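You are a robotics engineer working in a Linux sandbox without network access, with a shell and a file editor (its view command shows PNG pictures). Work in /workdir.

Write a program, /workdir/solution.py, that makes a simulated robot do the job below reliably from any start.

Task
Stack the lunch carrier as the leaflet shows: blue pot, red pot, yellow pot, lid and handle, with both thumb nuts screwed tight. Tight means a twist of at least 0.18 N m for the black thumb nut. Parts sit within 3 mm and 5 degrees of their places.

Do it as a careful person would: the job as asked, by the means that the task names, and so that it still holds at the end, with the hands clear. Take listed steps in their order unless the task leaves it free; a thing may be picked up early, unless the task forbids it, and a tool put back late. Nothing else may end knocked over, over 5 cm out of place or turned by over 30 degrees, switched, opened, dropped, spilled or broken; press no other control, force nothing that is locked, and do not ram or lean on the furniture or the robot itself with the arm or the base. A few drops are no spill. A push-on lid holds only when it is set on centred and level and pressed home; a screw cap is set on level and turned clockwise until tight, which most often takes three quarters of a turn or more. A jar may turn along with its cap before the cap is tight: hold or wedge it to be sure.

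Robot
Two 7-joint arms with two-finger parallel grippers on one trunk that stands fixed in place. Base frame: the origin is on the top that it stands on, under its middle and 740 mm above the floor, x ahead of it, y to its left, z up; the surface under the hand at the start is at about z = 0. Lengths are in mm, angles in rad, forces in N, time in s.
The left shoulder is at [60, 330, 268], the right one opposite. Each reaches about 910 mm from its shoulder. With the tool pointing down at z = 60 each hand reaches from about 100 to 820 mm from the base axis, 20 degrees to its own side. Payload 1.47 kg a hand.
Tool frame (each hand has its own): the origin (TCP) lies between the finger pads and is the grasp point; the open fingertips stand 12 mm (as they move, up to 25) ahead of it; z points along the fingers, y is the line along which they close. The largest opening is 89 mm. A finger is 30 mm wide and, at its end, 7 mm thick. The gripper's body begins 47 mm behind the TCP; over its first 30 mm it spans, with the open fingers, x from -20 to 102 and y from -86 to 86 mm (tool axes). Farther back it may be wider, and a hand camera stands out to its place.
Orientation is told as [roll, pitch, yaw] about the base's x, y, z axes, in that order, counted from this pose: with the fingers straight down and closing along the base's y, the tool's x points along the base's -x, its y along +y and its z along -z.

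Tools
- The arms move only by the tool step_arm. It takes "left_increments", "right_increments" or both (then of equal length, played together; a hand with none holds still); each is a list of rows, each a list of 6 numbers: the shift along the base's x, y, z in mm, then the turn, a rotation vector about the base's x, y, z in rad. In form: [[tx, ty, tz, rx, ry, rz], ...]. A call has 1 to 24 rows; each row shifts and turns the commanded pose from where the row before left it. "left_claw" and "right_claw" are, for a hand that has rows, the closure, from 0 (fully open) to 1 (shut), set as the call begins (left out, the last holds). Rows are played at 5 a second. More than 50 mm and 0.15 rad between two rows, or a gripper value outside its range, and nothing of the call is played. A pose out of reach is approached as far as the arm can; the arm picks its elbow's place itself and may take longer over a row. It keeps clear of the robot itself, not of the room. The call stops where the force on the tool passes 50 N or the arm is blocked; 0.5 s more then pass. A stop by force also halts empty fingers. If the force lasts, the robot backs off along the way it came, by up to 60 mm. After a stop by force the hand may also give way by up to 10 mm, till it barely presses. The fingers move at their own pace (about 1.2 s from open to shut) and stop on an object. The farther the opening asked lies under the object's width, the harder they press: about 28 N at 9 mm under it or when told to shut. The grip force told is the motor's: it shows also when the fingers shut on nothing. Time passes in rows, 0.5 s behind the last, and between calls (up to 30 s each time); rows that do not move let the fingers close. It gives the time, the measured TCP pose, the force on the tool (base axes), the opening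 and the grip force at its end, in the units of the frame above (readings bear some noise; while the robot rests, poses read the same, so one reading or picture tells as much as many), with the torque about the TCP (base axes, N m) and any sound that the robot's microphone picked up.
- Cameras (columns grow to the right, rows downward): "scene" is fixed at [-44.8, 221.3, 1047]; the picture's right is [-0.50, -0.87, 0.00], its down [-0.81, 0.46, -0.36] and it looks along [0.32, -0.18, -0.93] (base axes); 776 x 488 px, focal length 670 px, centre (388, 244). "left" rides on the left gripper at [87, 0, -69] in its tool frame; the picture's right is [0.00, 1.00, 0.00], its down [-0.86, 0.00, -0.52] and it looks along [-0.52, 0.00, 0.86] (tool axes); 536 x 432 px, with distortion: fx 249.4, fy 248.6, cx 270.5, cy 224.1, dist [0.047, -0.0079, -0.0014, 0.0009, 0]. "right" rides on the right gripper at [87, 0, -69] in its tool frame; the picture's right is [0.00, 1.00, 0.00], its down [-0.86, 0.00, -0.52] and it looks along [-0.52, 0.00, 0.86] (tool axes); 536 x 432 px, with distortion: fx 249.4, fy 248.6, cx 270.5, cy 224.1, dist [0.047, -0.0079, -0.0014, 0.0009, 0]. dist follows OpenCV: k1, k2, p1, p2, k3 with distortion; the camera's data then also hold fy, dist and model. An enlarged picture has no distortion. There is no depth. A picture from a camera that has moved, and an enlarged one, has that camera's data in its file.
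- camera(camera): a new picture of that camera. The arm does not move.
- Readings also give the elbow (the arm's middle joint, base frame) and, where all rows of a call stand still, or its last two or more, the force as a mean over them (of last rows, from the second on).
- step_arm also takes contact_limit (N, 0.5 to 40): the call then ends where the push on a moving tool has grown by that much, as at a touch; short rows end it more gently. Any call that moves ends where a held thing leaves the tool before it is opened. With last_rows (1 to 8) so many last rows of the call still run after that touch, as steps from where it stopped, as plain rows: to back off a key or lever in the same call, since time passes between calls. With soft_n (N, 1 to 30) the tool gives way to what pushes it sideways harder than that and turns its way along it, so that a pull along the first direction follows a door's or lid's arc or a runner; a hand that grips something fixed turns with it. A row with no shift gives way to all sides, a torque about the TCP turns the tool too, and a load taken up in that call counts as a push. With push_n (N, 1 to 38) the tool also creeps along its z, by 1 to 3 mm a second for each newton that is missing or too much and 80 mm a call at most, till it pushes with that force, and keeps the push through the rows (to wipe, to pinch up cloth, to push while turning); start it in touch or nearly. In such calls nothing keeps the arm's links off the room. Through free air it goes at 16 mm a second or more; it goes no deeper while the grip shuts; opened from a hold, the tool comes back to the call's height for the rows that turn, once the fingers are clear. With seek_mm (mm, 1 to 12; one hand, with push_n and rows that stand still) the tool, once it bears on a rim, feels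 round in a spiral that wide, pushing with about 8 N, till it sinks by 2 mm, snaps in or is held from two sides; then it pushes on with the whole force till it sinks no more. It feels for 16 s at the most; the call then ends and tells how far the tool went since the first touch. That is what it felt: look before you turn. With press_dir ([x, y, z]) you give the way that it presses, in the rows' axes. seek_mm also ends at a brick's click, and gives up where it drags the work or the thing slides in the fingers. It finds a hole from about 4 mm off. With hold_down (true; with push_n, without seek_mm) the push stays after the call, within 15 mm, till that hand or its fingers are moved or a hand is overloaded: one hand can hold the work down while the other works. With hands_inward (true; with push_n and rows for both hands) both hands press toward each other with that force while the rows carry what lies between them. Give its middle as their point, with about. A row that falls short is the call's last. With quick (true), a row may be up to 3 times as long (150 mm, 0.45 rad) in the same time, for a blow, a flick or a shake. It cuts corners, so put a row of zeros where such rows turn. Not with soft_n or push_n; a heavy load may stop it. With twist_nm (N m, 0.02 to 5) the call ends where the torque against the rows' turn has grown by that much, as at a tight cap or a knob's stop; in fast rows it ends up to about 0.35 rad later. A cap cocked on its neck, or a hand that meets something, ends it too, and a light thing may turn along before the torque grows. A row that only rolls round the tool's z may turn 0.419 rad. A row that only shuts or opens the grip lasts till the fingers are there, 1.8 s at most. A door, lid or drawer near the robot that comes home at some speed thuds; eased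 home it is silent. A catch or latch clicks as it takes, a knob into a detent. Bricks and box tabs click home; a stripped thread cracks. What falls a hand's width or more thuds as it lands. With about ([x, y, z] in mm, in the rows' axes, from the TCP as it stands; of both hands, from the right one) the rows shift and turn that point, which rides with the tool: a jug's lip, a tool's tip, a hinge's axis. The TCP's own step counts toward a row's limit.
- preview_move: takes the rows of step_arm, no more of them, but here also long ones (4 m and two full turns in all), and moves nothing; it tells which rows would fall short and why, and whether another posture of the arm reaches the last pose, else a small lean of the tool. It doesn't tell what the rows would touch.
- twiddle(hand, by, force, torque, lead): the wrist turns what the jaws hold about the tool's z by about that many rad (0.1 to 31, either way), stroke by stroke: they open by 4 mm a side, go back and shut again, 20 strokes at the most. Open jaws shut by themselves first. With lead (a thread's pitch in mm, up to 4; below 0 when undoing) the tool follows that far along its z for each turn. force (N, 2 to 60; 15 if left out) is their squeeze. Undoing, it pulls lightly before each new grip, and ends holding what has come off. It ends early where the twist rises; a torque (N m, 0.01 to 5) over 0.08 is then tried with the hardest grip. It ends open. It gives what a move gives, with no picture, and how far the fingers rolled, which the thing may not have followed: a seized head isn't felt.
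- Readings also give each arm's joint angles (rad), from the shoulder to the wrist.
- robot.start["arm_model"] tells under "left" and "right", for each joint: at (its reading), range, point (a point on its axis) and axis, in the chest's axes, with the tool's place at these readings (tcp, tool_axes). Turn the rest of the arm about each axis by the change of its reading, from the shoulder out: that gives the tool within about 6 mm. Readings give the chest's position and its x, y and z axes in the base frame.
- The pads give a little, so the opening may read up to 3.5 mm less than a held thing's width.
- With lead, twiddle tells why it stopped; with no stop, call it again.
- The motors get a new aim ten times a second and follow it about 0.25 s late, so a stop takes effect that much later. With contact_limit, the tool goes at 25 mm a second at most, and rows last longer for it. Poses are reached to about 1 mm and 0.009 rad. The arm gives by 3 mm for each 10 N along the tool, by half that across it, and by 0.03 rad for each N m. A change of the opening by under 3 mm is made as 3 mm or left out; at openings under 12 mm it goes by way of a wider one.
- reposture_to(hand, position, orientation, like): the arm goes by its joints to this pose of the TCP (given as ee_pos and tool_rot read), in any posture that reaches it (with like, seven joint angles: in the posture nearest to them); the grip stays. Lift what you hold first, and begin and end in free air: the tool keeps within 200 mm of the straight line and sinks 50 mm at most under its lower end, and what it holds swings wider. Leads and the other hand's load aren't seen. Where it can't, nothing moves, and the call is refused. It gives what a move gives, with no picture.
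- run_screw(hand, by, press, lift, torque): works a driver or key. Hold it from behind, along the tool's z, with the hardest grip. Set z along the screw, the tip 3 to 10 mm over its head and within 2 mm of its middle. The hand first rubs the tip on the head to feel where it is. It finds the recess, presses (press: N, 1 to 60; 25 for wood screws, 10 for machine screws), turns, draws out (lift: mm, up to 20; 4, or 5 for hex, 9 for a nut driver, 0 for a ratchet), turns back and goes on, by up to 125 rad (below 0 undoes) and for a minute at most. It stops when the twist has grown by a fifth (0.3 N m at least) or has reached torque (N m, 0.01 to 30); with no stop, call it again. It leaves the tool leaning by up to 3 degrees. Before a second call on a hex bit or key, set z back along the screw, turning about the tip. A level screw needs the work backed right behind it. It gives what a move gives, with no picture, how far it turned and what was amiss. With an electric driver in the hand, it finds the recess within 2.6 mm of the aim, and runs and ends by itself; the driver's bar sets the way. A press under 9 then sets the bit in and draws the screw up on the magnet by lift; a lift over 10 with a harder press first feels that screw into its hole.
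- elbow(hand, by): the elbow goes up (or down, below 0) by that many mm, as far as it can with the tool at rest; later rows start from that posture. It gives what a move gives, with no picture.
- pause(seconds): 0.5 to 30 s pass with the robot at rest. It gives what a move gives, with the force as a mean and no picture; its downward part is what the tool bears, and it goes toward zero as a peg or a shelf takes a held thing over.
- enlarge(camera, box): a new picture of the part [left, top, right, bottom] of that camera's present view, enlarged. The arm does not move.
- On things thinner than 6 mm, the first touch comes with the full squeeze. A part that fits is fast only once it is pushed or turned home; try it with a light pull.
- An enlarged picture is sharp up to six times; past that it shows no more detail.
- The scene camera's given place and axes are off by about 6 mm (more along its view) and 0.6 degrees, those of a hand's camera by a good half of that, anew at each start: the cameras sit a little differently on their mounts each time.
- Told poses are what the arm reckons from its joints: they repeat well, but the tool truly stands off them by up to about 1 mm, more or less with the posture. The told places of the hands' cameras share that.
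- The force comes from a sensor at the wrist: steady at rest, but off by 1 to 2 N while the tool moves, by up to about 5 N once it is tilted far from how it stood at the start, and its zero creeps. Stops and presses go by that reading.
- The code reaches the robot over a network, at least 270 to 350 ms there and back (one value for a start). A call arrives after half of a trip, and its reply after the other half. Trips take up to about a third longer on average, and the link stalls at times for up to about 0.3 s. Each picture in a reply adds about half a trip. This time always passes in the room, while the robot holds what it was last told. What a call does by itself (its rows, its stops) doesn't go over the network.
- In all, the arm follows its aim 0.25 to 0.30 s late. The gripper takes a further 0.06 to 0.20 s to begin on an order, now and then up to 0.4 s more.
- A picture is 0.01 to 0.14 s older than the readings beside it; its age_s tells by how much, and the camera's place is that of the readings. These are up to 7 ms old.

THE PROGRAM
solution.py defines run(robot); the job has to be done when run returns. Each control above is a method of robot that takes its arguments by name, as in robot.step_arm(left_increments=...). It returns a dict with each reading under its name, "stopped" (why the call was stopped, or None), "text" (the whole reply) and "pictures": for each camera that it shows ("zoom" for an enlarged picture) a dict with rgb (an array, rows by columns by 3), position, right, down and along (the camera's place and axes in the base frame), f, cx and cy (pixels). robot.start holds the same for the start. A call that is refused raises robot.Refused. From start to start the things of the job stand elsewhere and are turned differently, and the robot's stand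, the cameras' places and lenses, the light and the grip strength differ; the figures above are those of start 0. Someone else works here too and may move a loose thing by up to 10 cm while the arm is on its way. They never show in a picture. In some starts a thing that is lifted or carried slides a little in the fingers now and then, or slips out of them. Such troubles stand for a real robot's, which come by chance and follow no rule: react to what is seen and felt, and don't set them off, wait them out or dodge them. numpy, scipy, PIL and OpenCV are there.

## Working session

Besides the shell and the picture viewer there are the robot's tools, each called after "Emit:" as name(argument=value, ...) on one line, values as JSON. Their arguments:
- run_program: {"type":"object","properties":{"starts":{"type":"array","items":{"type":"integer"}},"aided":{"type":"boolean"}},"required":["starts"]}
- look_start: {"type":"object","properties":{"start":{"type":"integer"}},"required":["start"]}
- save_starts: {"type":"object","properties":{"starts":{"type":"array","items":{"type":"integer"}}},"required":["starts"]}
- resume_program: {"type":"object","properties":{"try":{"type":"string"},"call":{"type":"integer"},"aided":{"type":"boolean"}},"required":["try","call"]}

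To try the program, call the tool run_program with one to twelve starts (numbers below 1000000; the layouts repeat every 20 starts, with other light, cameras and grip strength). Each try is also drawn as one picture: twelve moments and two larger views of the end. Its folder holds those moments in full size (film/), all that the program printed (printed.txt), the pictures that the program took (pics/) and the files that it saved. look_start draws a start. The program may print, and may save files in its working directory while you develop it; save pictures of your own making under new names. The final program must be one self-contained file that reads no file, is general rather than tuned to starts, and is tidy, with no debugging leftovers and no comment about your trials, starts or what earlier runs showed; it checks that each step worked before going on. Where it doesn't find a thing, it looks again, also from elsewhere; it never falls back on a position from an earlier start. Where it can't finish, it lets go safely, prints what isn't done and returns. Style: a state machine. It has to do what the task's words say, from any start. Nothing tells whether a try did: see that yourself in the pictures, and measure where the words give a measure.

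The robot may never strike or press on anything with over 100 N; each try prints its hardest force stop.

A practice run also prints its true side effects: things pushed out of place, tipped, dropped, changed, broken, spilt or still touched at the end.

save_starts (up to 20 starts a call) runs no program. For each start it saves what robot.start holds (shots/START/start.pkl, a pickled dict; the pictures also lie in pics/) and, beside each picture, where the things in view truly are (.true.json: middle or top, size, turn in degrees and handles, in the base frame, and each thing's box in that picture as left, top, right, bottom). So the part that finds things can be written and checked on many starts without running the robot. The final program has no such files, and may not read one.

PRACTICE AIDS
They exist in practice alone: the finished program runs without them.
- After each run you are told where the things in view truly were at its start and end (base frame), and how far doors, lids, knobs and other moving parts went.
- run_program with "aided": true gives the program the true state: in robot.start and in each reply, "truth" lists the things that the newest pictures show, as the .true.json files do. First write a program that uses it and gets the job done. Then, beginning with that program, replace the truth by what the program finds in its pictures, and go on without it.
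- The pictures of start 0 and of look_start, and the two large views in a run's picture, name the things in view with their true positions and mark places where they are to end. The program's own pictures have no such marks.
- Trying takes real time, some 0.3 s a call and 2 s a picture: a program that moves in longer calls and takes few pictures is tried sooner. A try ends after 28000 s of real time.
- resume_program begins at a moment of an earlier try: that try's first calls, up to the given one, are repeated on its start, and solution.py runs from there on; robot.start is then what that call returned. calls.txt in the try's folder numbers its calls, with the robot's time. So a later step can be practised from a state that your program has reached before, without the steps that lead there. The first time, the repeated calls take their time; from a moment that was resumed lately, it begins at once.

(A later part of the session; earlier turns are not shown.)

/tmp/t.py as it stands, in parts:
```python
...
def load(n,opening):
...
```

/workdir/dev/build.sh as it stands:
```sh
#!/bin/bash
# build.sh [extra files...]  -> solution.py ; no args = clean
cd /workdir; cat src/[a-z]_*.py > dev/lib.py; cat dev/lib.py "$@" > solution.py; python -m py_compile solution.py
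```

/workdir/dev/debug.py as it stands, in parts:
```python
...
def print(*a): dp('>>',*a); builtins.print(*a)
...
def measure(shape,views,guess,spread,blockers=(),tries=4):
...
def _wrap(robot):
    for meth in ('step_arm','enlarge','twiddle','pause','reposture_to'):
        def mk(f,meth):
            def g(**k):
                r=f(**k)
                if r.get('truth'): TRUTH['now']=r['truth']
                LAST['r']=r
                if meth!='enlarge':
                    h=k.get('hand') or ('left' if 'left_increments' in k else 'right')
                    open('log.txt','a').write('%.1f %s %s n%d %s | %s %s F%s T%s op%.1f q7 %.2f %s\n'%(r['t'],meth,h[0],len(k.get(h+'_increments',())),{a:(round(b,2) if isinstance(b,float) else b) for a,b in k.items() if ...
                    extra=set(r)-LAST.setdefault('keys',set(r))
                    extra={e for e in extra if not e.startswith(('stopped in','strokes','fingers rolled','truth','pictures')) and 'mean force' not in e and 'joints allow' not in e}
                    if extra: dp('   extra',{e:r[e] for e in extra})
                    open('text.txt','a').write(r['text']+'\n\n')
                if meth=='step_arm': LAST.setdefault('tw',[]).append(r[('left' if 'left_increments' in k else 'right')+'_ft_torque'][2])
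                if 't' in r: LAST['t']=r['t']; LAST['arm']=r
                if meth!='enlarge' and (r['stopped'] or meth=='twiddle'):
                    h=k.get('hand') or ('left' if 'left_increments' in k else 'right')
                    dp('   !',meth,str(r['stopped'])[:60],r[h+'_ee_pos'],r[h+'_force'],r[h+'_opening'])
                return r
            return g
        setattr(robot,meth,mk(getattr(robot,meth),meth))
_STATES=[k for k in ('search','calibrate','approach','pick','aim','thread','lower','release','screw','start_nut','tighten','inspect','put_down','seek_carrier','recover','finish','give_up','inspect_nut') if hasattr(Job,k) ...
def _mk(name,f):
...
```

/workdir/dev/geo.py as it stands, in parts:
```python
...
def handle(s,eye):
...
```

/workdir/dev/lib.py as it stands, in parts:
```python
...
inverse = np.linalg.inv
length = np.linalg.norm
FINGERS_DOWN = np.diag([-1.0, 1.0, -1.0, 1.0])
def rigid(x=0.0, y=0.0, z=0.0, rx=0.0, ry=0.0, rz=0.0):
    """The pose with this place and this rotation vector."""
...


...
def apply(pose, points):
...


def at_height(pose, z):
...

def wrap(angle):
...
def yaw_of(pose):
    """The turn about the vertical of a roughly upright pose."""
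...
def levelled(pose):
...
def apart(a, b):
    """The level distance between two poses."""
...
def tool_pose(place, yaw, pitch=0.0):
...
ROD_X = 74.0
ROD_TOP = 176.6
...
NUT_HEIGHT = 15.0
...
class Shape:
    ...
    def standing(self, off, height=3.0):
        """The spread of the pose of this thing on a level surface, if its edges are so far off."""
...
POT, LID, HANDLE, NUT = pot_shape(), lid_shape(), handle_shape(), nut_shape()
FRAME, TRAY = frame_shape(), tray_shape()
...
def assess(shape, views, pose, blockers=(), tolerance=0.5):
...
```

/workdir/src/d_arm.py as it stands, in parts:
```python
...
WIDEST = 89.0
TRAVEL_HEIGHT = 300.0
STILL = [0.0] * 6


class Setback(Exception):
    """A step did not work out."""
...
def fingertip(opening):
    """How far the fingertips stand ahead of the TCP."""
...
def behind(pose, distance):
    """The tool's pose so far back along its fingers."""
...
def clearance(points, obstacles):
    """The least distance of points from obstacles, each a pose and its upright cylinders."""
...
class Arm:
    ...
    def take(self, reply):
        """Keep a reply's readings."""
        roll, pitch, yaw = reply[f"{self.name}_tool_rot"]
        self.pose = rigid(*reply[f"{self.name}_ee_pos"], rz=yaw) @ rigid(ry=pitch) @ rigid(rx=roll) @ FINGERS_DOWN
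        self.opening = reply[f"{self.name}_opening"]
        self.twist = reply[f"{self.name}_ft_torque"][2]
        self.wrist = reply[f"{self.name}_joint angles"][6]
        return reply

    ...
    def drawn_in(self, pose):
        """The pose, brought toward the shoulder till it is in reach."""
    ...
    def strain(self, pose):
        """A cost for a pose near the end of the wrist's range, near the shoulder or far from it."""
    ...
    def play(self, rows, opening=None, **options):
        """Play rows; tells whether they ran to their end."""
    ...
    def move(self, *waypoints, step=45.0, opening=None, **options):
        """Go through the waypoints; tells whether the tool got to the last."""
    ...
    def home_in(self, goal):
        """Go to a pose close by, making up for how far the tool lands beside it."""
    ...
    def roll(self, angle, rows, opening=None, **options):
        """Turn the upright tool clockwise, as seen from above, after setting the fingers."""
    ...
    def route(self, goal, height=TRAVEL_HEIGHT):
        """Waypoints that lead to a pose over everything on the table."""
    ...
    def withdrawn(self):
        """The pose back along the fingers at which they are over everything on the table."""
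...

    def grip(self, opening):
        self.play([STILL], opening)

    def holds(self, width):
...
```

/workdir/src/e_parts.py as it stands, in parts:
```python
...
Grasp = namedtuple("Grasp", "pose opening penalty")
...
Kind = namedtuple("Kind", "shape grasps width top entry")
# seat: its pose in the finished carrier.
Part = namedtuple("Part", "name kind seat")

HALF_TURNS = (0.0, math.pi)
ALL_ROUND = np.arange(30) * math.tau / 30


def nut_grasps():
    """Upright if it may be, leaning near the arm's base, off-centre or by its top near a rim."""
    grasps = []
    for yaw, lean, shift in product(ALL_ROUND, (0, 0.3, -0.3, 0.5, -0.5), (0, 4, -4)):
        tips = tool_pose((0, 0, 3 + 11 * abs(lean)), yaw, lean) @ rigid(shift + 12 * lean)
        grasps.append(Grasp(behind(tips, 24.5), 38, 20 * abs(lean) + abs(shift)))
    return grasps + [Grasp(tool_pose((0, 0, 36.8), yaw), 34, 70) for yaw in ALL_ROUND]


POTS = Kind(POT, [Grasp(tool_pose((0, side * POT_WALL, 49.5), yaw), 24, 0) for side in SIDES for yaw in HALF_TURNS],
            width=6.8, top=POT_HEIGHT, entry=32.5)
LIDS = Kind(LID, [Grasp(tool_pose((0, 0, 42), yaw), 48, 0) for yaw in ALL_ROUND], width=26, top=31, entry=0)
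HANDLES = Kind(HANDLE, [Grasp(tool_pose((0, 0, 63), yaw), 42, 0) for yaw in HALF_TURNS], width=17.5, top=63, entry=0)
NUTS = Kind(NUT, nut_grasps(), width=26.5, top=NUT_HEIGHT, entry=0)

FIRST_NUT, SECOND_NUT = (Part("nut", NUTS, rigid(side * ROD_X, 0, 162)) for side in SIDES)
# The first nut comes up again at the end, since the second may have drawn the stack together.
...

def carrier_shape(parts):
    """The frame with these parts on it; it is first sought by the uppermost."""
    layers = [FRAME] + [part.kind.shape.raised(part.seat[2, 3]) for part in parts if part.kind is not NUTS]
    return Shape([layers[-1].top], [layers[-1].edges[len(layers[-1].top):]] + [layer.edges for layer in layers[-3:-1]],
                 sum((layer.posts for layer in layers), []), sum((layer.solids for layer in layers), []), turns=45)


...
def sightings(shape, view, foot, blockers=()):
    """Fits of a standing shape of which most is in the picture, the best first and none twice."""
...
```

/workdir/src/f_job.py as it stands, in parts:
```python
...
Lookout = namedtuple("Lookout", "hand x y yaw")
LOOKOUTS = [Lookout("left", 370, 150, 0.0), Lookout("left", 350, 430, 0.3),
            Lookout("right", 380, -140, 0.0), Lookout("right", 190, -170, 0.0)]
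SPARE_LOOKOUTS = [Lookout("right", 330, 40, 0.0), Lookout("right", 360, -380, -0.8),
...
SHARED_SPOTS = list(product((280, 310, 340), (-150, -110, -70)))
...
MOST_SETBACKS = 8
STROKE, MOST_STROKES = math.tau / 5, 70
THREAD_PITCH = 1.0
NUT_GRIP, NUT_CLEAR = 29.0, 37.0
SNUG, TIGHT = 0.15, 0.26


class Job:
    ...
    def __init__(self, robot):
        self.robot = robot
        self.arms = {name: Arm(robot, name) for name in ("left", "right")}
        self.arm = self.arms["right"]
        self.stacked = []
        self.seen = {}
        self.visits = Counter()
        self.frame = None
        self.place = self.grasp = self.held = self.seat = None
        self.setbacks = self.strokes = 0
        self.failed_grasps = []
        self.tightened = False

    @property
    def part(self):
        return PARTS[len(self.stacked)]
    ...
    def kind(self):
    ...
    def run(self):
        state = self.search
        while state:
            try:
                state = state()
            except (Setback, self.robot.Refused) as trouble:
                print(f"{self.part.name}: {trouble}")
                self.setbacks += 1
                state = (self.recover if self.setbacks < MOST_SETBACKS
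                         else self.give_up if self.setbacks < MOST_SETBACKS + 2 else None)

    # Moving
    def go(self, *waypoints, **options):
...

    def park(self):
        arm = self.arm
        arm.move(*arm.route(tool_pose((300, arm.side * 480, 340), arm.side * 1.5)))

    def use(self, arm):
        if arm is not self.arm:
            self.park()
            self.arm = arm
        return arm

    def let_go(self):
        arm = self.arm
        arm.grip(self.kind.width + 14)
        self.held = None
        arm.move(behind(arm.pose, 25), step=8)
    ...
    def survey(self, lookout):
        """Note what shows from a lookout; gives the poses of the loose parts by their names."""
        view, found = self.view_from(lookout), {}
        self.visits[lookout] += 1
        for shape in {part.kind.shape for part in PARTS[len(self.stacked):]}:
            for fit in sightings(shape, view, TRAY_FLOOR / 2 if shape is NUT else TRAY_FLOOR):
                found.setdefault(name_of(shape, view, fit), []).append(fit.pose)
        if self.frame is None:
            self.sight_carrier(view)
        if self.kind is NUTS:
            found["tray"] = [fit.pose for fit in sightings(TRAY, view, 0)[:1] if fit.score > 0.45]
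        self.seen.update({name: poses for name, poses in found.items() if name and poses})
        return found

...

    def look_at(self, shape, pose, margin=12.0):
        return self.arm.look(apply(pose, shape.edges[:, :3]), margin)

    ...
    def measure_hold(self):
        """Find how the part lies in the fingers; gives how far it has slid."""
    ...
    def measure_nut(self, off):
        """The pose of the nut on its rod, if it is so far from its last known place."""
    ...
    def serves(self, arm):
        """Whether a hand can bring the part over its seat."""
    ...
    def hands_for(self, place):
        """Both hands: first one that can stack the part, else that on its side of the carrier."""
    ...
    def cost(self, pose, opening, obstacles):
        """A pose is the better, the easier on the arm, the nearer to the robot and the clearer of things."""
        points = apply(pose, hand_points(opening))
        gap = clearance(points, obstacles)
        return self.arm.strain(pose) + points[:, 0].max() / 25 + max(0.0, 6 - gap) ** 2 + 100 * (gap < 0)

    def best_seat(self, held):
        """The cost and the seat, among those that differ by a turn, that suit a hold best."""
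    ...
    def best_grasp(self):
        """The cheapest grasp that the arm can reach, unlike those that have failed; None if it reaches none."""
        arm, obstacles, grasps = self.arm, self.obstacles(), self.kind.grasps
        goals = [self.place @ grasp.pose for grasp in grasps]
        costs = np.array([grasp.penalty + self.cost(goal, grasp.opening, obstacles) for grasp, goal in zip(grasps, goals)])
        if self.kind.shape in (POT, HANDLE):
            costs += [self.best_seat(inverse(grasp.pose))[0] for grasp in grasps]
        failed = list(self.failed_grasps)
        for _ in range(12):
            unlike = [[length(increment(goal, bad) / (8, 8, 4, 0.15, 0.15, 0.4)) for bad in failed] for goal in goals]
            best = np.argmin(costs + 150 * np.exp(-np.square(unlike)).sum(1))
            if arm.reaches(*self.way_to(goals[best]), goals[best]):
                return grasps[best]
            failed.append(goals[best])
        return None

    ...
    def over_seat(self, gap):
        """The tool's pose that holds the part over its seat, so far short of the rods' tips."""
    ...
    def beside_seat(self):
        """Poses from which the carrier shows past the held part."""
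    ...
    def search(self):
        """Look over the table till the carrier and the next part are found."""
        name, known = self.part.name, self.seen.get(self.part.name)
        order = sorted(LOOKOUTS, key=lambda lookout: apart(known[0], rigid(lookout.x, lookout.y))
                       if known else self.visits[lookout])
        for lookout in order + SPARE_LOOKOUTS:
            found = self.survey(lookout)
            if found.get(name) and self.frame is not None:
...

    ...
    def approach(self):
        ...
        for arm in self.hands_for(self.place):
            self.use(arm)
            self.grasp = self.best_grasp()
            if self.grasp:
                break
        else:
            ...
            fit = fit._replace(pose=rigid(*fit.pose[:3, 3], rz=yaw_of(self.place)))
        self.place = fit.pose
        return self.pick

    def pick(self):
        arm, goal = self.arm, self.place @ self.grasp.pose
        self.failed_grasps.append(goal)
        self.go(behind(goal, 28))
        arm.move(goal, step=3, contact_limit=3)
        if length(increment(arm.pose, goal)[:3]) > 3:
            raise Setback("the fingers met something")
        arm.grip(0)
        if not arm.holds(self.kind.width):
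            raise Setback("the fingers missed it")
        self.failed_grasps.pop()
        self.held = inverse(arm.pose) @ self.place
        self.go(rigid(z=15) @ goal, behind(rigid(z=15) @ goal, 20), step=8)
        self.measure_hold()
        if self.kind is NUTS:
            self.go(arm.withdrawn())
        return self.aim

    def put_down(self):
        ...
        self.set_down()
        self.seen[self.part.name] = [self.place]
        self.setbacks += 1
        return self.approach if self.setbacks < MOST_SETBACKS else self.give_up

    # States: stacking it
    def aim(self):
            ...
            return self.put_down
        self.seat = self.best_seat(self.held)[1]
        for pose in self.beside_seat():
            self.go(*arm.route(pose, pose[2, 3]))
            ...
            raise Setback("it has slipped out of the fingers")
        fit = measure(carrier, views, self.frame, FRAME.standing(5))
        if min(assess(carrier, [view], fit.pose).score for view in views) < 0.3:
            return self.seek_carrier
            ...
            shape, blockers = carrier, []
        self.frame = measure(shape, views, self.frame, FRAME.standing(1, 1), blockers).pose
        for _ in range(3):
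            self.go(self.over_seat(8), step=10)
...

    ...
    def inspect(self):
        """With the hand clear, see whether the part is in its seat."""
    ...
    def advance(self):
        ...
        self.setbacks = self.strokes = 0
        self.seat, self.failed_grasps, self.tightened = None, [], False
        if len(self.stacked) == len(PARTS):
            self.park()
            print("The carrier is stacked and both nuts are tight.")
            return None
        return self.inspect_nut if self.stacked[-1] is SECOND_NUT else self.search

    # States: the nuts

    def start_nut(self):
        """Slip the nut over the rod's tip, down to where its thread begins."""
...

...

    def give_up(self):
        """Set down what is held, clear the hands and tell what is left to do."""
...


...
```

```bash
cd /workdir && python - <<'E'
import pickle,glob
for s in (23,31,34,37):
    fs=sorted(glob.glob('runs/020_start%d/m*_NUT.pkl'%s))
    for lab,f in (('first',fs[2]),('mid',fs[len(fs)//2+1]),('end',fs[-1])):
        t=pickle.load(open(f,'rb'))['truth']
        print(s,lab,' | '.join('%s %s y%d t%s %s'%(x['name'].split()[0 if 'pot' in x['name'] else -1][:6],[int(c) for c in x['centre']],x['yaw'],x['tilt'],[int(c) for c in x['foot_top_z']]) for x in t if 'tray' not in x['name'] and 'leaf' not in x['name']).replace(', ',','))
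print([k for k in t[0]], [x['name'] for x in t])
E
grep -n "6[01][0-9]\.[0-9] s" runs/020_start34/calls.txt | head -30
```

```text
23 first frame [379,109,88] y-101 t0 [0,177] | blue [380,108,28] y-101 t0 [6,50] | red [380,110,68] y-101 t0 [46,90] | yellow [380,108,108] y79 t0 [86,130] | white [380,110,140] y172 t0 [124,156] | handle [379,110,162] y78 t0 [126,198] | nut [124,-175,8] y169 t0 [0,15] | nut [394,182,217] y-169 t2 [209,226]
23 mid frame [378,113,88] y-103 t0 [0,177] | blue [378,112,28] y-103 t0 [6,50] | red [379,113,68] y-103 t0 [46,90] | yellow [378,112,108] y77 t0 [86,131] | white [379,114,140] y170 t0 [124,156] | handle [378,114,162] y77 t0 [126,199] | nut [360,44,219] y76 t0 [211,226] | nut [395,185,169] y127 t0 [162,177]
23 end frame [376,112,88] y-108 t0 [0,177] | blue [377,111,28] y-108 t0 [6,50] | red [377,113,68] y-108 t0 [46,90] | yellow [376,112,108] y72 t0 [86,130] | white [377,113,140] y165 t0 [124,155] | handle [376,113,162] y72 t0 [126,198] | nut [354,42,170] y81 t0 [162,177] | nut [399,183,169] y123 t0 [162,177]
31 first frame [412,153,88] y4 t0 [0,177] | blue [413,154,28] y-176 t0 [6,50] | red [412,153,68] y4 t0 [46,90] | yellow [412,153,108] y-176 t0 [86,130] | white [412,154,140] y166 t0 [124,156] | handle [412,153,162] y-176 t0 [126,198] | nut [142,-134,8] y-102 t0 [0,15] | nut [310,-70,13] y97 t0 [5,20]
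31 mid frame [414,153,88] y1 t0 [0,177] | blue [415,154,28] y-179 t0 [6,50] | red [414,153,68] y2 t0 [46,90] | yellow [414,153,110] y-178 t2 [85,135] | white [414,154,142] y163 t2 [123,160] | handle [415,153,164] y-179 t2 [125,203] | nut [340,151,175] y85 t0 [167,182] | nut [488,155,169] y127 t0 [162,177]
31 end frame [410,155,88] y-5 t0 [0,177] | blue [411,156,28] y175 t0 [6,50] | red [410,155,68] y-4 t0 [46,90] | yellow [410,156,108] y175 t0 [86,130] | white [409,157,140] y157 t0 [124,156] | handle [409,156,162] y175 t0 [126,199] | nut [336,161,170] y-126 t0 [162,178] | nut [484,149,169] y122 t0 [162,177]
34 first frame [273,158,88] y-165 t0 [0,177] | blue [273,158,28] y-165 t0 [6,50] | red [273,159,68] y15 t0 [46,90] | yellow [274,158,108] y-165 t0 [86,130] | white [274,159,140] y165 t0 [124,156] | handle [273,158,162] y-165 t0 [126,198] | nut [309,-70,13] y-167 t0 [5,20] | nut [315,-264,8] y-157 t0 [0,15]
34 mid frame [274,160,88] y-168 t0 [0,177] | blue [274,160,28] y-167 t0 [6,50] | red [273,160,68] y13 t0 [46,90] | yellow [275,160,109] y-168 t1 [85,133] | white [275,160,141] y162 t1 [123,158] | handle [275,161,163] y-168 t1 [125,201] | nut [346,176,169] y-98 t0 [162,177] | nut [204,145,220] y131 t2 [212,228]
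34 end frame [273,159,88] y-168 t0 [0,177] | blue [272,159,28] y-168 t0 [6,50] | red [272,159,68] y12 t0 [46,90] | yellow [273,159,108] y-168 t0 [86,130] | white [272,159,140] y162 t0 [124,156] | handle [272,159,162] y-168 t0 [126,199] | nut [345,175,169] y-98 t0 [162,177] | nut [200,143,170] y-79 t0 [162,178]
37 first frame [406,98,88] y-132 t0 [0,177] | blue [407,99,28] y-132 t0 [6,50] | red [406,99,68] y-132 t0 [46,90] | yellow [406,98,108] y48 t0 [86,130] | white [406,99,140] y162 t0 [124,156] | handle [407,99,162] y48 t0 [126,198] | nut [310,-110,13] y-130 t0 [5,20] | nut [265,-250,13] y63 t0 [5,20]
37 mid frame [405,97,88] y-134 t0 [0,177] | blue [405,98,28] y-134 t0 [6,50] | red [405,98,68] y-134 t0 [46,90] | yellow [405,97,108] y46 t0 [86,130] | white [405,97,140] y161 t0 [124,156] | handle [405,98,162] y46 t0 [126,199] | nut [456,151,169] y21 t0 [162,177] | nut [354,44,170] y-177 t0 [162,178]
37 end frame [402,99,88] y-139 t0 [0,177] | blue [403,100,28] y-139 t0 [6,50] | red [402,100,68] y-139 t0 [46,90] | yellow [402,99,108] y41 t0 [86,130] | white [402,99,140] y155 t0 [124,156] | handle [402,100,162] y41 t0 [126,199] | nut [458,148,169] y10 t0 [162,177] | nut [346,51,170] y177 t0 [162,178]
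['name', 'centre', 'size', 'yaw', 'tilt', 'foot_top_z'] ['lunch carrier frame', 'blue lunch pot', 'red lunch pot', 'yellow lunch pot', 'white lunch pot lid', 'carrying handle', 'black thumb nut', 'black thumb nut', 'lunch carrier leaflet', 'brown parts tray', 'brown parts tray']
284:284 601.4 s step_arm
285:285 603.3 s step_arm
286:286 606.0 s step_arm
287:287 608.2 s step_arm
288:288 610.9 s step_arm
289:289 613.0 s step_arm
290:290 613.3 s enlarge
291:291 615.1 s step_arm
292:292 617.9 s step_arm
293:293 619.4 s step_arm
294:294 619.7 s enlarge
```

```bash
cd /workdir && cp -r src tmp/src_before_021 && python - <<'E'
import re
def sub(path, old, new):
    s=open(path).read(); assert s.count(old)==1, (path, old, s.count(old)); open(path,'w').write(s.replace(old,new))
A,E,J='src/d_arm.py','src/e_parts.py','src/f_job.py'
# arm
sub(A,'''        self.wrist = reply[f"{self.name}_joint angles"][6]
''','''        _, _, self.swivel, _, _, _, self.wrist = reply[f"{self.name}_joint angles"]
''')
sub(A,'''STILL = [0.0] * 6
''','''STILL = [0.0] * 6
DOWN = [0, 0, -1]
EASY_POSTURE = [-0.5, -0.7, 0.0, 2.2, 0.0, 1.5, -2.0]
''')
sub(A,'''    def grip(self, opening):
''','''    def park(self):
        self.move(*self.route(tool_pose((300, self.side * 480, 340), self.side * 1.5)))

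    def straighten(self, may_tip):
        """Undo a swing of the elbow, which would cut the reach short."""
        if abs(self.swivel) > 0.6:
            self.take(self.robot.elbow(hand=self.name, by=400))
        if abs(self.swivel) > 1.1 and may_tip:
            self.park()
            self.take(self.robot.reposture_to(hand=self.name, position=self.pose[:3, 3].tolist(), like=EASY_POSTURE,
                                              orientation=[0.0, 0.0, yaw_of(self.pose @ FINGERS_DOWN)]))

    def grip(self, opening):
''')
# parts
sub(E,'''# seat: its pose in the finished carrier.
Part = namedtuple("Part", "name kind seat")
''','''# seat: its pose in the finished carrier. twist: what a nut has to bear, in N m.
Part = namedtuple("Part", "name kind seat twist", defaults=[0.0])
''')
sub(E,'''HALF_TURNS = (0.0, math.pi)
''','''SNUG, TIGHT_ENOUGH, TIGHT = 0.12, 0.2, 0.26
HALF_TURNS = (0.0, math.pi)
''')
s=open(E).read()
a=s.index('def nut_grasps'); b=s.index('POTS = Kind')
s=s[:a]+'''def nut_grasps():
    """Upright if it may be, leaning near the arm's base, off-centre near a rim.

    Those with no opening press on its top, to draw it out of a corner.
    """
    grasps = []
    for yaw, lean in product(ALL_ROUND, (0, 0.3, -0.3, 0.5, -0.5)):
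        for shift in (0, 4, -4):
            tips = tool_pose((0, 0, 3 + 11 * abs(lean)), yaw, lean) @ rigid(shift + 12 * lean)
            grasps.append(Grasp(behind(tips, 24.5), 36, 20 * abs(lean) + abs(shift)))
        tips = tool_pose((0, 0, NUT_HEIGHT), yaw, lean) @ rigid(11 * np.sign(lean))
        grasps.append(Grasp(behind(tips, fingertip(0)), 0, 20 * abs(lean) + 25))
    return grasps


'''+s[b:]
a=s.index('FIRST_NUT, SECOND_NUT'); b=s.index('def carrier_shape')
s=s[:a]+'''# A nut that is tightened alone tips the stack, so the first is left snug till the second is tight.
PARTS = [Part("blue pot", POTS, rigid(z=6)), Part("red pot", POTS, rigid(z=46)), Part("yellow pot", POTS, rigid(z=86)),
         Part("lid", LIDS, rigid(z=124.5)), Part("handle", HANDLES, rigid(z=126)),
         Part("nut", NUTS, rigid(ROD_X, 0, 162), SNUG), Part("nut", NUTS, rigid(-ROD_X, 0, 162), TIGHT),
         Part("nut", NUTS, rigid(ROD_X, 0, 162), TIGHT)]


'''+s[b:]
open(E,'w').write(s)

# job
sub(J,'''LOOKOUTS = [Lookout("left", 370, 150, 0.0), Lookout("left", 350, 430, 0.3),
            Lookout("right", 380, -140, 0.0), Lookout("right", 190, -170, 0.0)]''','''TRAY_LOOKOUT = Lookout("right", 380, -140, 0.0)
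LOOKOUTS = [Lookout("left", 370, 150, 0.0), Lookout("left", 350, 430, 0.3), TRAY_LOOKOUT, Lookout("right", 190, -170, 0.0)]''')
sub(J,'''STROKE, MOST_STROKES = math.tau / 5, 70
''','''LOBE = math.tau / 10
STROKE, MOST_STROKES = 2 * LOBE, 70
''')
sub(J,'''SNUG, TIGHT = 0.15, 0.26
''','')
sub(J,'''        self.tightened = False

    @property
    def part''','''        self.borne = 0.0

    @property
    def part''')
sub(J,'''    def park(self):
        arm = self.arm
        arm.move(*arm.route(tool_pose((300, arm.side * 480, 340), arm.side * 1.5)))

    def use(self, arm):
        if arm is not self.arm:
            self.park()
''','''    def use(self, arm):
        if arm is not self.arm:
            self.arm.park()
''')
sub(J,'''        if self.kind is NUTS:
            found["tray"] = [fit.pose for fit in sightings(TRAY, view, 0)[:1] if fit.score > 0.45]
''','''        if self.kind is NUTS and lookout is TRAY_LOOKOUT:
            found["tray"] = [fit.pose for fit in sightings(TRAY, view, 0)[:1] if fit.score > 0.45]
''')
sub(J,'''    def look_at(self, shape, pose, margin=12.0):''','''    def measure_carrier(self, shape, views, off, blockers=(), guess=None):
        """Fit the carrier, which stands on the table about so far from its last known place."""
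        guess = at_height(levelled(self.frame if guess is None else guess), 0.5)
        return measure(shape, views, guess, FRAME.standing(off, 0.6), blockers)

    def look_at(self, shape, pose, margin=12.0):''')
sub(J,'''        return self.arm.strain(pose) + points[:, 0].max() / 25 + max(0.0, 6 - gap) ** 2 + 100 * (gap < 0)''',
'''        return self.arm.strain(pose) + points[:, 0].max() / 25 + 3 * max(0.0, 6 - gap) ** 2''')
sub(J,'''        failed = list(self.failed_grasps)
        for _ in range(12):
''','''        failed = [bad for bad in self.failed_grasps if apart(bad, self.place) < 25 + self.kind.shape.reach]
        costs += [60 * len(failed) * (grasp.opening > 0) for grasp in grasps]
        for _ in range(24):
''')
sub(J,'''        name, known = self.part.name, self.seen.get(self.part.name)
''','''        if self.kind is NUTS and "tray" not in self.seen:
            self.survey(TRAY_LOOKOUT)
        name, known = self.part.name, self.seen.get(self.part.name)
''')
sub(J,'''            self.use(arm)
            self.grasp = self.best_grasp()
''','''            self.use(arm).straighten(may_tip=True)
            self.grasp = self.best_grasp()
''')
sub(J,'''        self.place = fit.pose
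        return self.pick

''','''        self.place = fit.pose
        return self.pick if self.grasp.opening else self.slide

    def slide(self):
        """Press on a nut that the fingers can't get round, and draw it out into the open."""
        arm, goal, obstacles = self.arm, self.place @ self.grasp.pose, self.obstacles()

        def merit(shift):
            path = np.vstack([apply(rigid(*part * shift) @ self.place, NUT.edges[:, :3]) for part in (0.3, 0.6, 1)])
            return min(15, clearance(path, obstacles)) - length(path[-1, :2] - np.mean(SHARED_SPOTS, 0)) / 20

        shift = max((apply(rigid(rz=yaw), (55, 0, 0)) for yaw in ALL_ROUND), key=merit)
        self.go(rigid(z=12) @ goal)
        arm.move(rigid(z=-6) @ goal, step=1.5, contact_limit=3)
        arm.move(rigid(*shift) @ arm.pose, step=4, push_n=4, press_dir=DOWN)
        arm.move(rigid(z=20) @ arm.pose, step=8)
        arm.move(arm.withdrawn())
        self.seen["nut"], self.failed_grasps = [rigid(*shift) @ self.place], []
        return self.retry(self.search)

''')
sub(J,'''        self.seen[self.part.name] = [self.place]
        self.setbacks += 1
        return self.approach if self.setbacks < MOST_SETBACKS else self.give_up
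''','''        self.seen[self.part.name] = [self.place]
        return self.retry(self.approach)
''')
sub(J,'''        self.place = fit.pose
        self.setbacks += 1
        return self.approach if self.setbacks < MOST_SETBACKS else self.give_up
''','''        self.place = fit.pose
        return self.retry(self.approach)
''')
sub(J,'''                self.setbacks += 1
                state = (self.recover if self.setbacks < MOST_SETBACKS
                         else self.give_up if self.setbacks < MOST_SETBACKS + 2 else None)
''','''                state = self.retry(self.recover)

    def retry(self, state):
        """The state to try again from, unless this part has taken too many tries."""
        self.setbacks += 1
        if self.setbacks < MOST_SETBACKS:
            return state
        return self.give_up if self.setbacks < MOST_SETBACKS + 2 else None
''')
sub(J,'''        self.seat = self.best_seat(self.held)[1]
        for pose in self.beside_seat():''','''        arm.straighten(may_tip=self.kind is NUTS)
        self.seat = self.best_seat(self.held)[1]
        for pose in self.beside_seat():''')
sub(J,'''        fit = measure(carrier, views, self.frame, FRAME.standing(5))
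''','''        fit = self.measure_carrier(carrier, views, 5)
''')
sub(J,'''        self.frame = measure(shape, views, self.frame, FRAME.standing(1, 1), blockers).pose
''','''        self.frame = self.measure_carrier(shape, views, 1.5, blockers).pose
''')
sub(J,'''        self.seat, self.failed_grasps, self.tightened = None, [], False
        if len(self.stacked) == len(PARTS):
            self.park()
            print("The carrier is stacked and both nuts are tight.")
            return None
        return self.inspect_nut if self.stacked[-1] is SECOND_NUT else self.search
''','''        self.seat, self.failed_grasps, self.borne = None, [], 0.0
        if len(self.stacked) == len(PARTS):
            self.arm.park()
            print("The carrier is stacked and both nuts are tight.")
            return None
        return self.inspect_nut if self.part is PARTS[-1] else self.search
''')
s=open(J).read()
a=s.index('    def start_nut'); b=s.index('    def give_up')
s=s[:a]+'''    def nut_is_on_rod(self):
        nut = self.arm.pose @ self.held
        return self.kind is NUTS and nut[2, 3] < ROD_TOP - 2.5 and apart(nut, self.frame @ self.part.seat) < 20

    def start_nut(self):
        """Slip the nut over the rod's tip, down to where its thread begins."""
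        arm = self.arm
        for limit in (3, 7):
            if (arm.pose @ self.held)[2, 3] > ROD_TOP - 5:
                arm.move(self.over_seat(-12), step=1.5, contact_limit=limit)
        if (arm.pose @ self.held)[2, 3] > ROD_TOP - 1.5:
            arm.play([STILL] * 3, push_n=5, seek_mm=3, press_dir=DOWN)
        self.measure_hold()
        if not self.nut_is_on_rod():
            raise Setback("it did not go onto the rod")
        self.held, self.place = None, levelled(arm.pose @ self.held)
        arm.grip(NUT_CLEAR)
        self.seat = self.part.seat @ rigid(rz=yaw_of(inverse(self.frame) @ arm.pose @ FINGERS_DOWN))
        return self.screw

    def round_nut(self, turn=0.0):
        """The tool's pose round the nut on its rod, with the fingers either side of the handle."""
        return tool_pose(apply(self.place, [0, 0, NUT_GRIP]), yaw_of(self.frame @ self.seat) + turn)

    def follow_nut(self):
        nut = self.measure_nut(3)
        x, y = (nut if apart(nut, self.place) > 1.5 else self.place)[:2, 3]
        self.place = rigid(x, y, nut[2, 3], rz=yaw_of(nut))
        if self.strokes > MOST_STROKES:
            raise Setback("it does not run down its thread")

    def screw(self):
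        """Run the nut down by one turn, or till it begins to bear."""
        arm = self.arm
        self.follow_nut()
        self.go(self.round_nut(STROKE / 2), step=3)
        for _ in range(round(math.tau / STROKE)):
            self.strokes += 1
            if not arm.roll(STROKE, 5, opening=0, twist_nm=0.15):
                arm.grip(NUT_CLEAR)
                return self.tighten
            arm.roll(-STROKE, 3, opening=NUT_CLEAR)
        self.place = rigid(z=-THREAD_PITCH) @ self.place
        return self.screw

    def tighten(self):
        """Take the nut between its lobes and turn on, in steps that shrink as the twist grows."""
        arm, goal = self.arm, self.part.twist
        self.follow_nut()
        self.strokes += 1
        swing = (yaw_of(self.place) - yaw_of(self.frame @ self.seat)) % LOBE
        self.go(self.round_nut(swing), step=3)
        rest, twists, strained, step = arm.twist, [0.0] * 5, 0.0, 0.02
        arm.grip(0)
        while np.median(twists) < goal and strained < 0.3:
            if swing < -STROKE / 2:
                arm.grip(NUT_CLEAR)
                return self.tighten if np.median(twists) > SNUG / 2 else self.screw
            arm.roll(step, 2)
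            twists = twists[1:] + [arm.twist - rest]
            swing, strained = swing - step, strained + step * (twists[-1] > TIGHT_ENOUGH)
            step = float(np.interp(twists[-1] - goal, [-0.16, -0.06, 0, 0.04], [0.15, 0.1, 0.05, 0.015]))
        self.borne = np.median(twists)
        self.let_go()
        return self.inspect_nut

    def inspect_nut(self):
        """With the hand clear, see how the nut sits and if the carrier has turned along with it."""
        self.place = self.frame @ self.part.seat
        arm = self.use(self.arm if self.serves(self.arm) else self.hands_for(self.place)[0])
        self.seat = self.best_seat(inverse(tool_pose((0, 0, NUT_GRIP), 0)))[1]
        self.go(*arm.route(arm.drawn_in(behind(self.round_nut(), 90)), 250), opening=WIDEST)
        carrier = carrier_shape(self.stacked)
        view = self.look_at(carrier, self.frame, 25)
        guesses = [self.place @ rigid(rz=-turn) @ inverse(self.part.seat) for turn in np.arange(0, 0.5, 0.03)]
        guess = max(guesses, key=lambda pose: assess(carrier, [view], pose, tolerance=1.5).score)
        fit = self.measure_carrier(carrier, [view], 5, guess=guess)
        if fit.score < 0.3:
            return self.seek_carrier
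        turned_along = wrap(yaw_of(self.frame) - yaw_of(fit.pose)) > 0.15
        self.frame = fit.pose
        self.place = self.frame @ self.part.seat @ rigid(z=3)
        self.place = self.measure_nut(4)
        if self.borne < min(self.part.twist, TIGHT_ENOUGH if turned_along else TIGHT):
            return self.take_nut
        if self.place[2, 3] > self.part.seat[2, 3] + 3:
            raise Setback("it is stuck above the handle")
        return self.advance

    def take_nut(self):
        """Bring the open fingers down round the nut on its rod."""
        self.go(behind(self.round_nut(), 22), opening=NUT_CLEAR)
        self.place = self.measure_nut(2)
        self.arm.home_in(behind(self.round_nut(), 22))
        self.go(self.round_nut(), step=3, contact_limit=3)
        return self.tighten

    # States: after a setback

    def recover(self):
        """Lift what is still held and aim it anew; else let go and see where the part is."""
        arm = self.arm
        if self.held is not None and arm.holds(self.kind.width) and not self.nut_is_on_rod():
            arm.move(arm.drawn_in(at_height(arm.pose, max(arm.pose[2, 3], 270))), step=8)
            self.measure_hold()
            return self.aim
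        self.let_go()
        arm.straighten(may_tip=True)
        self.borne = 0.0
        return self.search if self.seat is None else self.inspect_once

    def inspect_once(self):
        """See whether the part is on the carrier; if not, it has to be sought again."""
        try:
            return self.inspect_nut() if self.kind is NUTS else self.inspect()
        except Setback:
            return self.search

'''+s[b:]
s=s.replace("        self.park()\n        return None","        self.arm.park()\n        return None")
open(J,'w').write(s)
sub('dev/debug.py',"'give_up','inspect_nut')","'give_up','inspect_nut','slide','take_nut')")
sub('dev/debug.py',"('step_arm','enlarge','twiddle','pause','reposture_to')","('step_arm','enlarge','twiddle','pause','reposture_to','elbow')")
sub('dev/debug.py',"q7 %.2f %s\\n'%(","q3 %.2f q7 %.2f %s\\n'%(")
sub('dev/debug.py',"r[h+'_joint angles'][6],","r[h+'_joint angles'][2],r[h+'_joint angles'][6],")
E
grep -n "self.park()\|SECOND_NUT\|FIRST_NUT\|tightened" src/*.py; dev/build.sh
sed -i 's/^if len(sys.argv)>3: .*/if len(sys.argv)>3: job.seen["tray"]=[rigid(*map(float,sys.argv[3:5]),0,rz=float(sys.argv[5]))]/' dev/t_grasp.py
python dev/t_grasp.py 020_start25 0637 360 -124 0.07 | head -8; python dev/t_grasp.py 020_start29 0938 320 -165 0 | head -8;  python dev/t_grasp.py 020_start32 0790 | head -14
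```

```text
src/d_arm.py:171:            self.park()
src/e_parts.py:38:# A nut that is tightened alone tips the stack, so the first is left snug till the second is tight.
[ 247.35496679 -242.64651983    2.13506078] {'lid': 1, 'red pot': 1, 'blue pot': 1, 'handle': 1, 'nut': 1, 'yellow pot': 1, 'tray': 1}
dy 2.72 lean 0.00 open 0 pen 25 strain 0.4 gap 5.4 [ 247. -243.   42.]
dy -1.68 lean 0.30 open 0 pen 31 strain 1.5 gap 9.4 [ 246. -240.   44.]
dy 1.47 lean -0.30 open 0 pen 31 strain 1.7 gap 9.4 [ 246. -240.   44.]
dy -0.63 lean 0.30 open 0 pen 31 strain 3.0 gap 5.2 [ 244. -242.   44.]
dy -1.47 lean -0.50 open 0 pen 35 strain 1.7 gap 5.4 [ 246. -241.   44.]
dy 2.30 lean -0.30 open 0 pen 31 strain 0.8 gap 5.4 [ 244. -241.   44.]
dy 1.47 lean 0.50 open 0 pen 35 strain 1.7 gap 5.4 [ 247. -240.   44.]
[ 188.55897314 -273.34745291    4.88795518] {'lid': 1, 'yellow pot': 1, 'blue pot': 1, 'handle': 1, 'red pot': 1, 'nut': 1, 'tray': 1}
dy 2.98 lean -0.30 open 0 pen 31 strain 0.2 gap 5.8 [ 186. -274.   47.]
dy -2.26 lean -0.50 open 0 pen 35 strain 0.9 gap 5.3 [ 189. -271.   47.]
dy -1.21 lean 0.50 open 0 pen 35 strain 1.9 gap 5.3 [ 190. -275.   47.]
dy 1.09 lean 0.50 open 0 pen 35 strain 2.1 gap 5.2 [ 189. -271.   47.]
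dy 1.93 lean -0.50 open 0 pen 35 strain 1.2 gap 5.3 [ 190. -275.   47.]
dy -0.58 lean 0.30 open 0 pen 31 strain 9.6 gap 4.8 [ 185. -273.   47.]
dy 0.67 lean 0.30 open 0 pen 31 strain 7.5 gap 4.4 [ 187. -276.   47.]
[  72.1975718  -230.95162734    1.3866386 ] {'lid': 1, 'red pot': 1, 'yellow pot': 1, 'blue pot': 1, 'handle': 1, 'nut': 1, 'tray': 1}
dy -2.41 lean -0.50 open 36 pen 10 strain 0.7 gap 64.1 [  68. -226.   34.]
dy 2.83 lean -0.50 open 36 pen 10 strain 0.3 gap 26.8 [  75. -225.   34.]
dy 0.73 lean 0.50 open 36 pen 10 strain 2.4 gap 64.1 [  68. -226.   34.]
dy -0.73 lean 0.50 open 36 pen 10 strain 2.5 gap 52.2 [  77. -227.   34.]
dy 2.20 lean -0.50 open 36 pen 14 strain 2.2 gap 7.6 [  81. -226.   32.]
dy -3.04 lean -0.50 open 0 pen 35 strain 0.1 gap 61.5 [  72. -229.   44.]
dy -0.73 lean 0.50 open 0 pen 35 strain 2.4 gap 61.5 [  74. -229.   44.]
dy 0.73 lean 0.50 open 0 pen 35 strain 2.4 gap 73.9 [  71. -229.   44.]
dy 2.41 lean -0.50 open 0 pen 35 strain 0.7 gap 18.8 [  74. -229.   44.]
dy -3.04 lean -0.30 open 36 pen 10 strain 25.0 gap 54.9 [  72. -223.   31.]
dy -2.20 lean -0.50 open 0 pen 35 strain 9.3 gap 80.5 [  70. -229.   44.]
dy -1.78 lean -0.50 open 36 pen 14 strain 28.1 gap 79.5 [  63. -228.   32.]
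dy -1.36 lean 0.50 open 36 pen 14 strain 28.6 gap 61.0 [  82. -230.   32.]
```

```bash
cd /workdir; dev/build.sh dev/debug.py; nproc
```

```text
2
```

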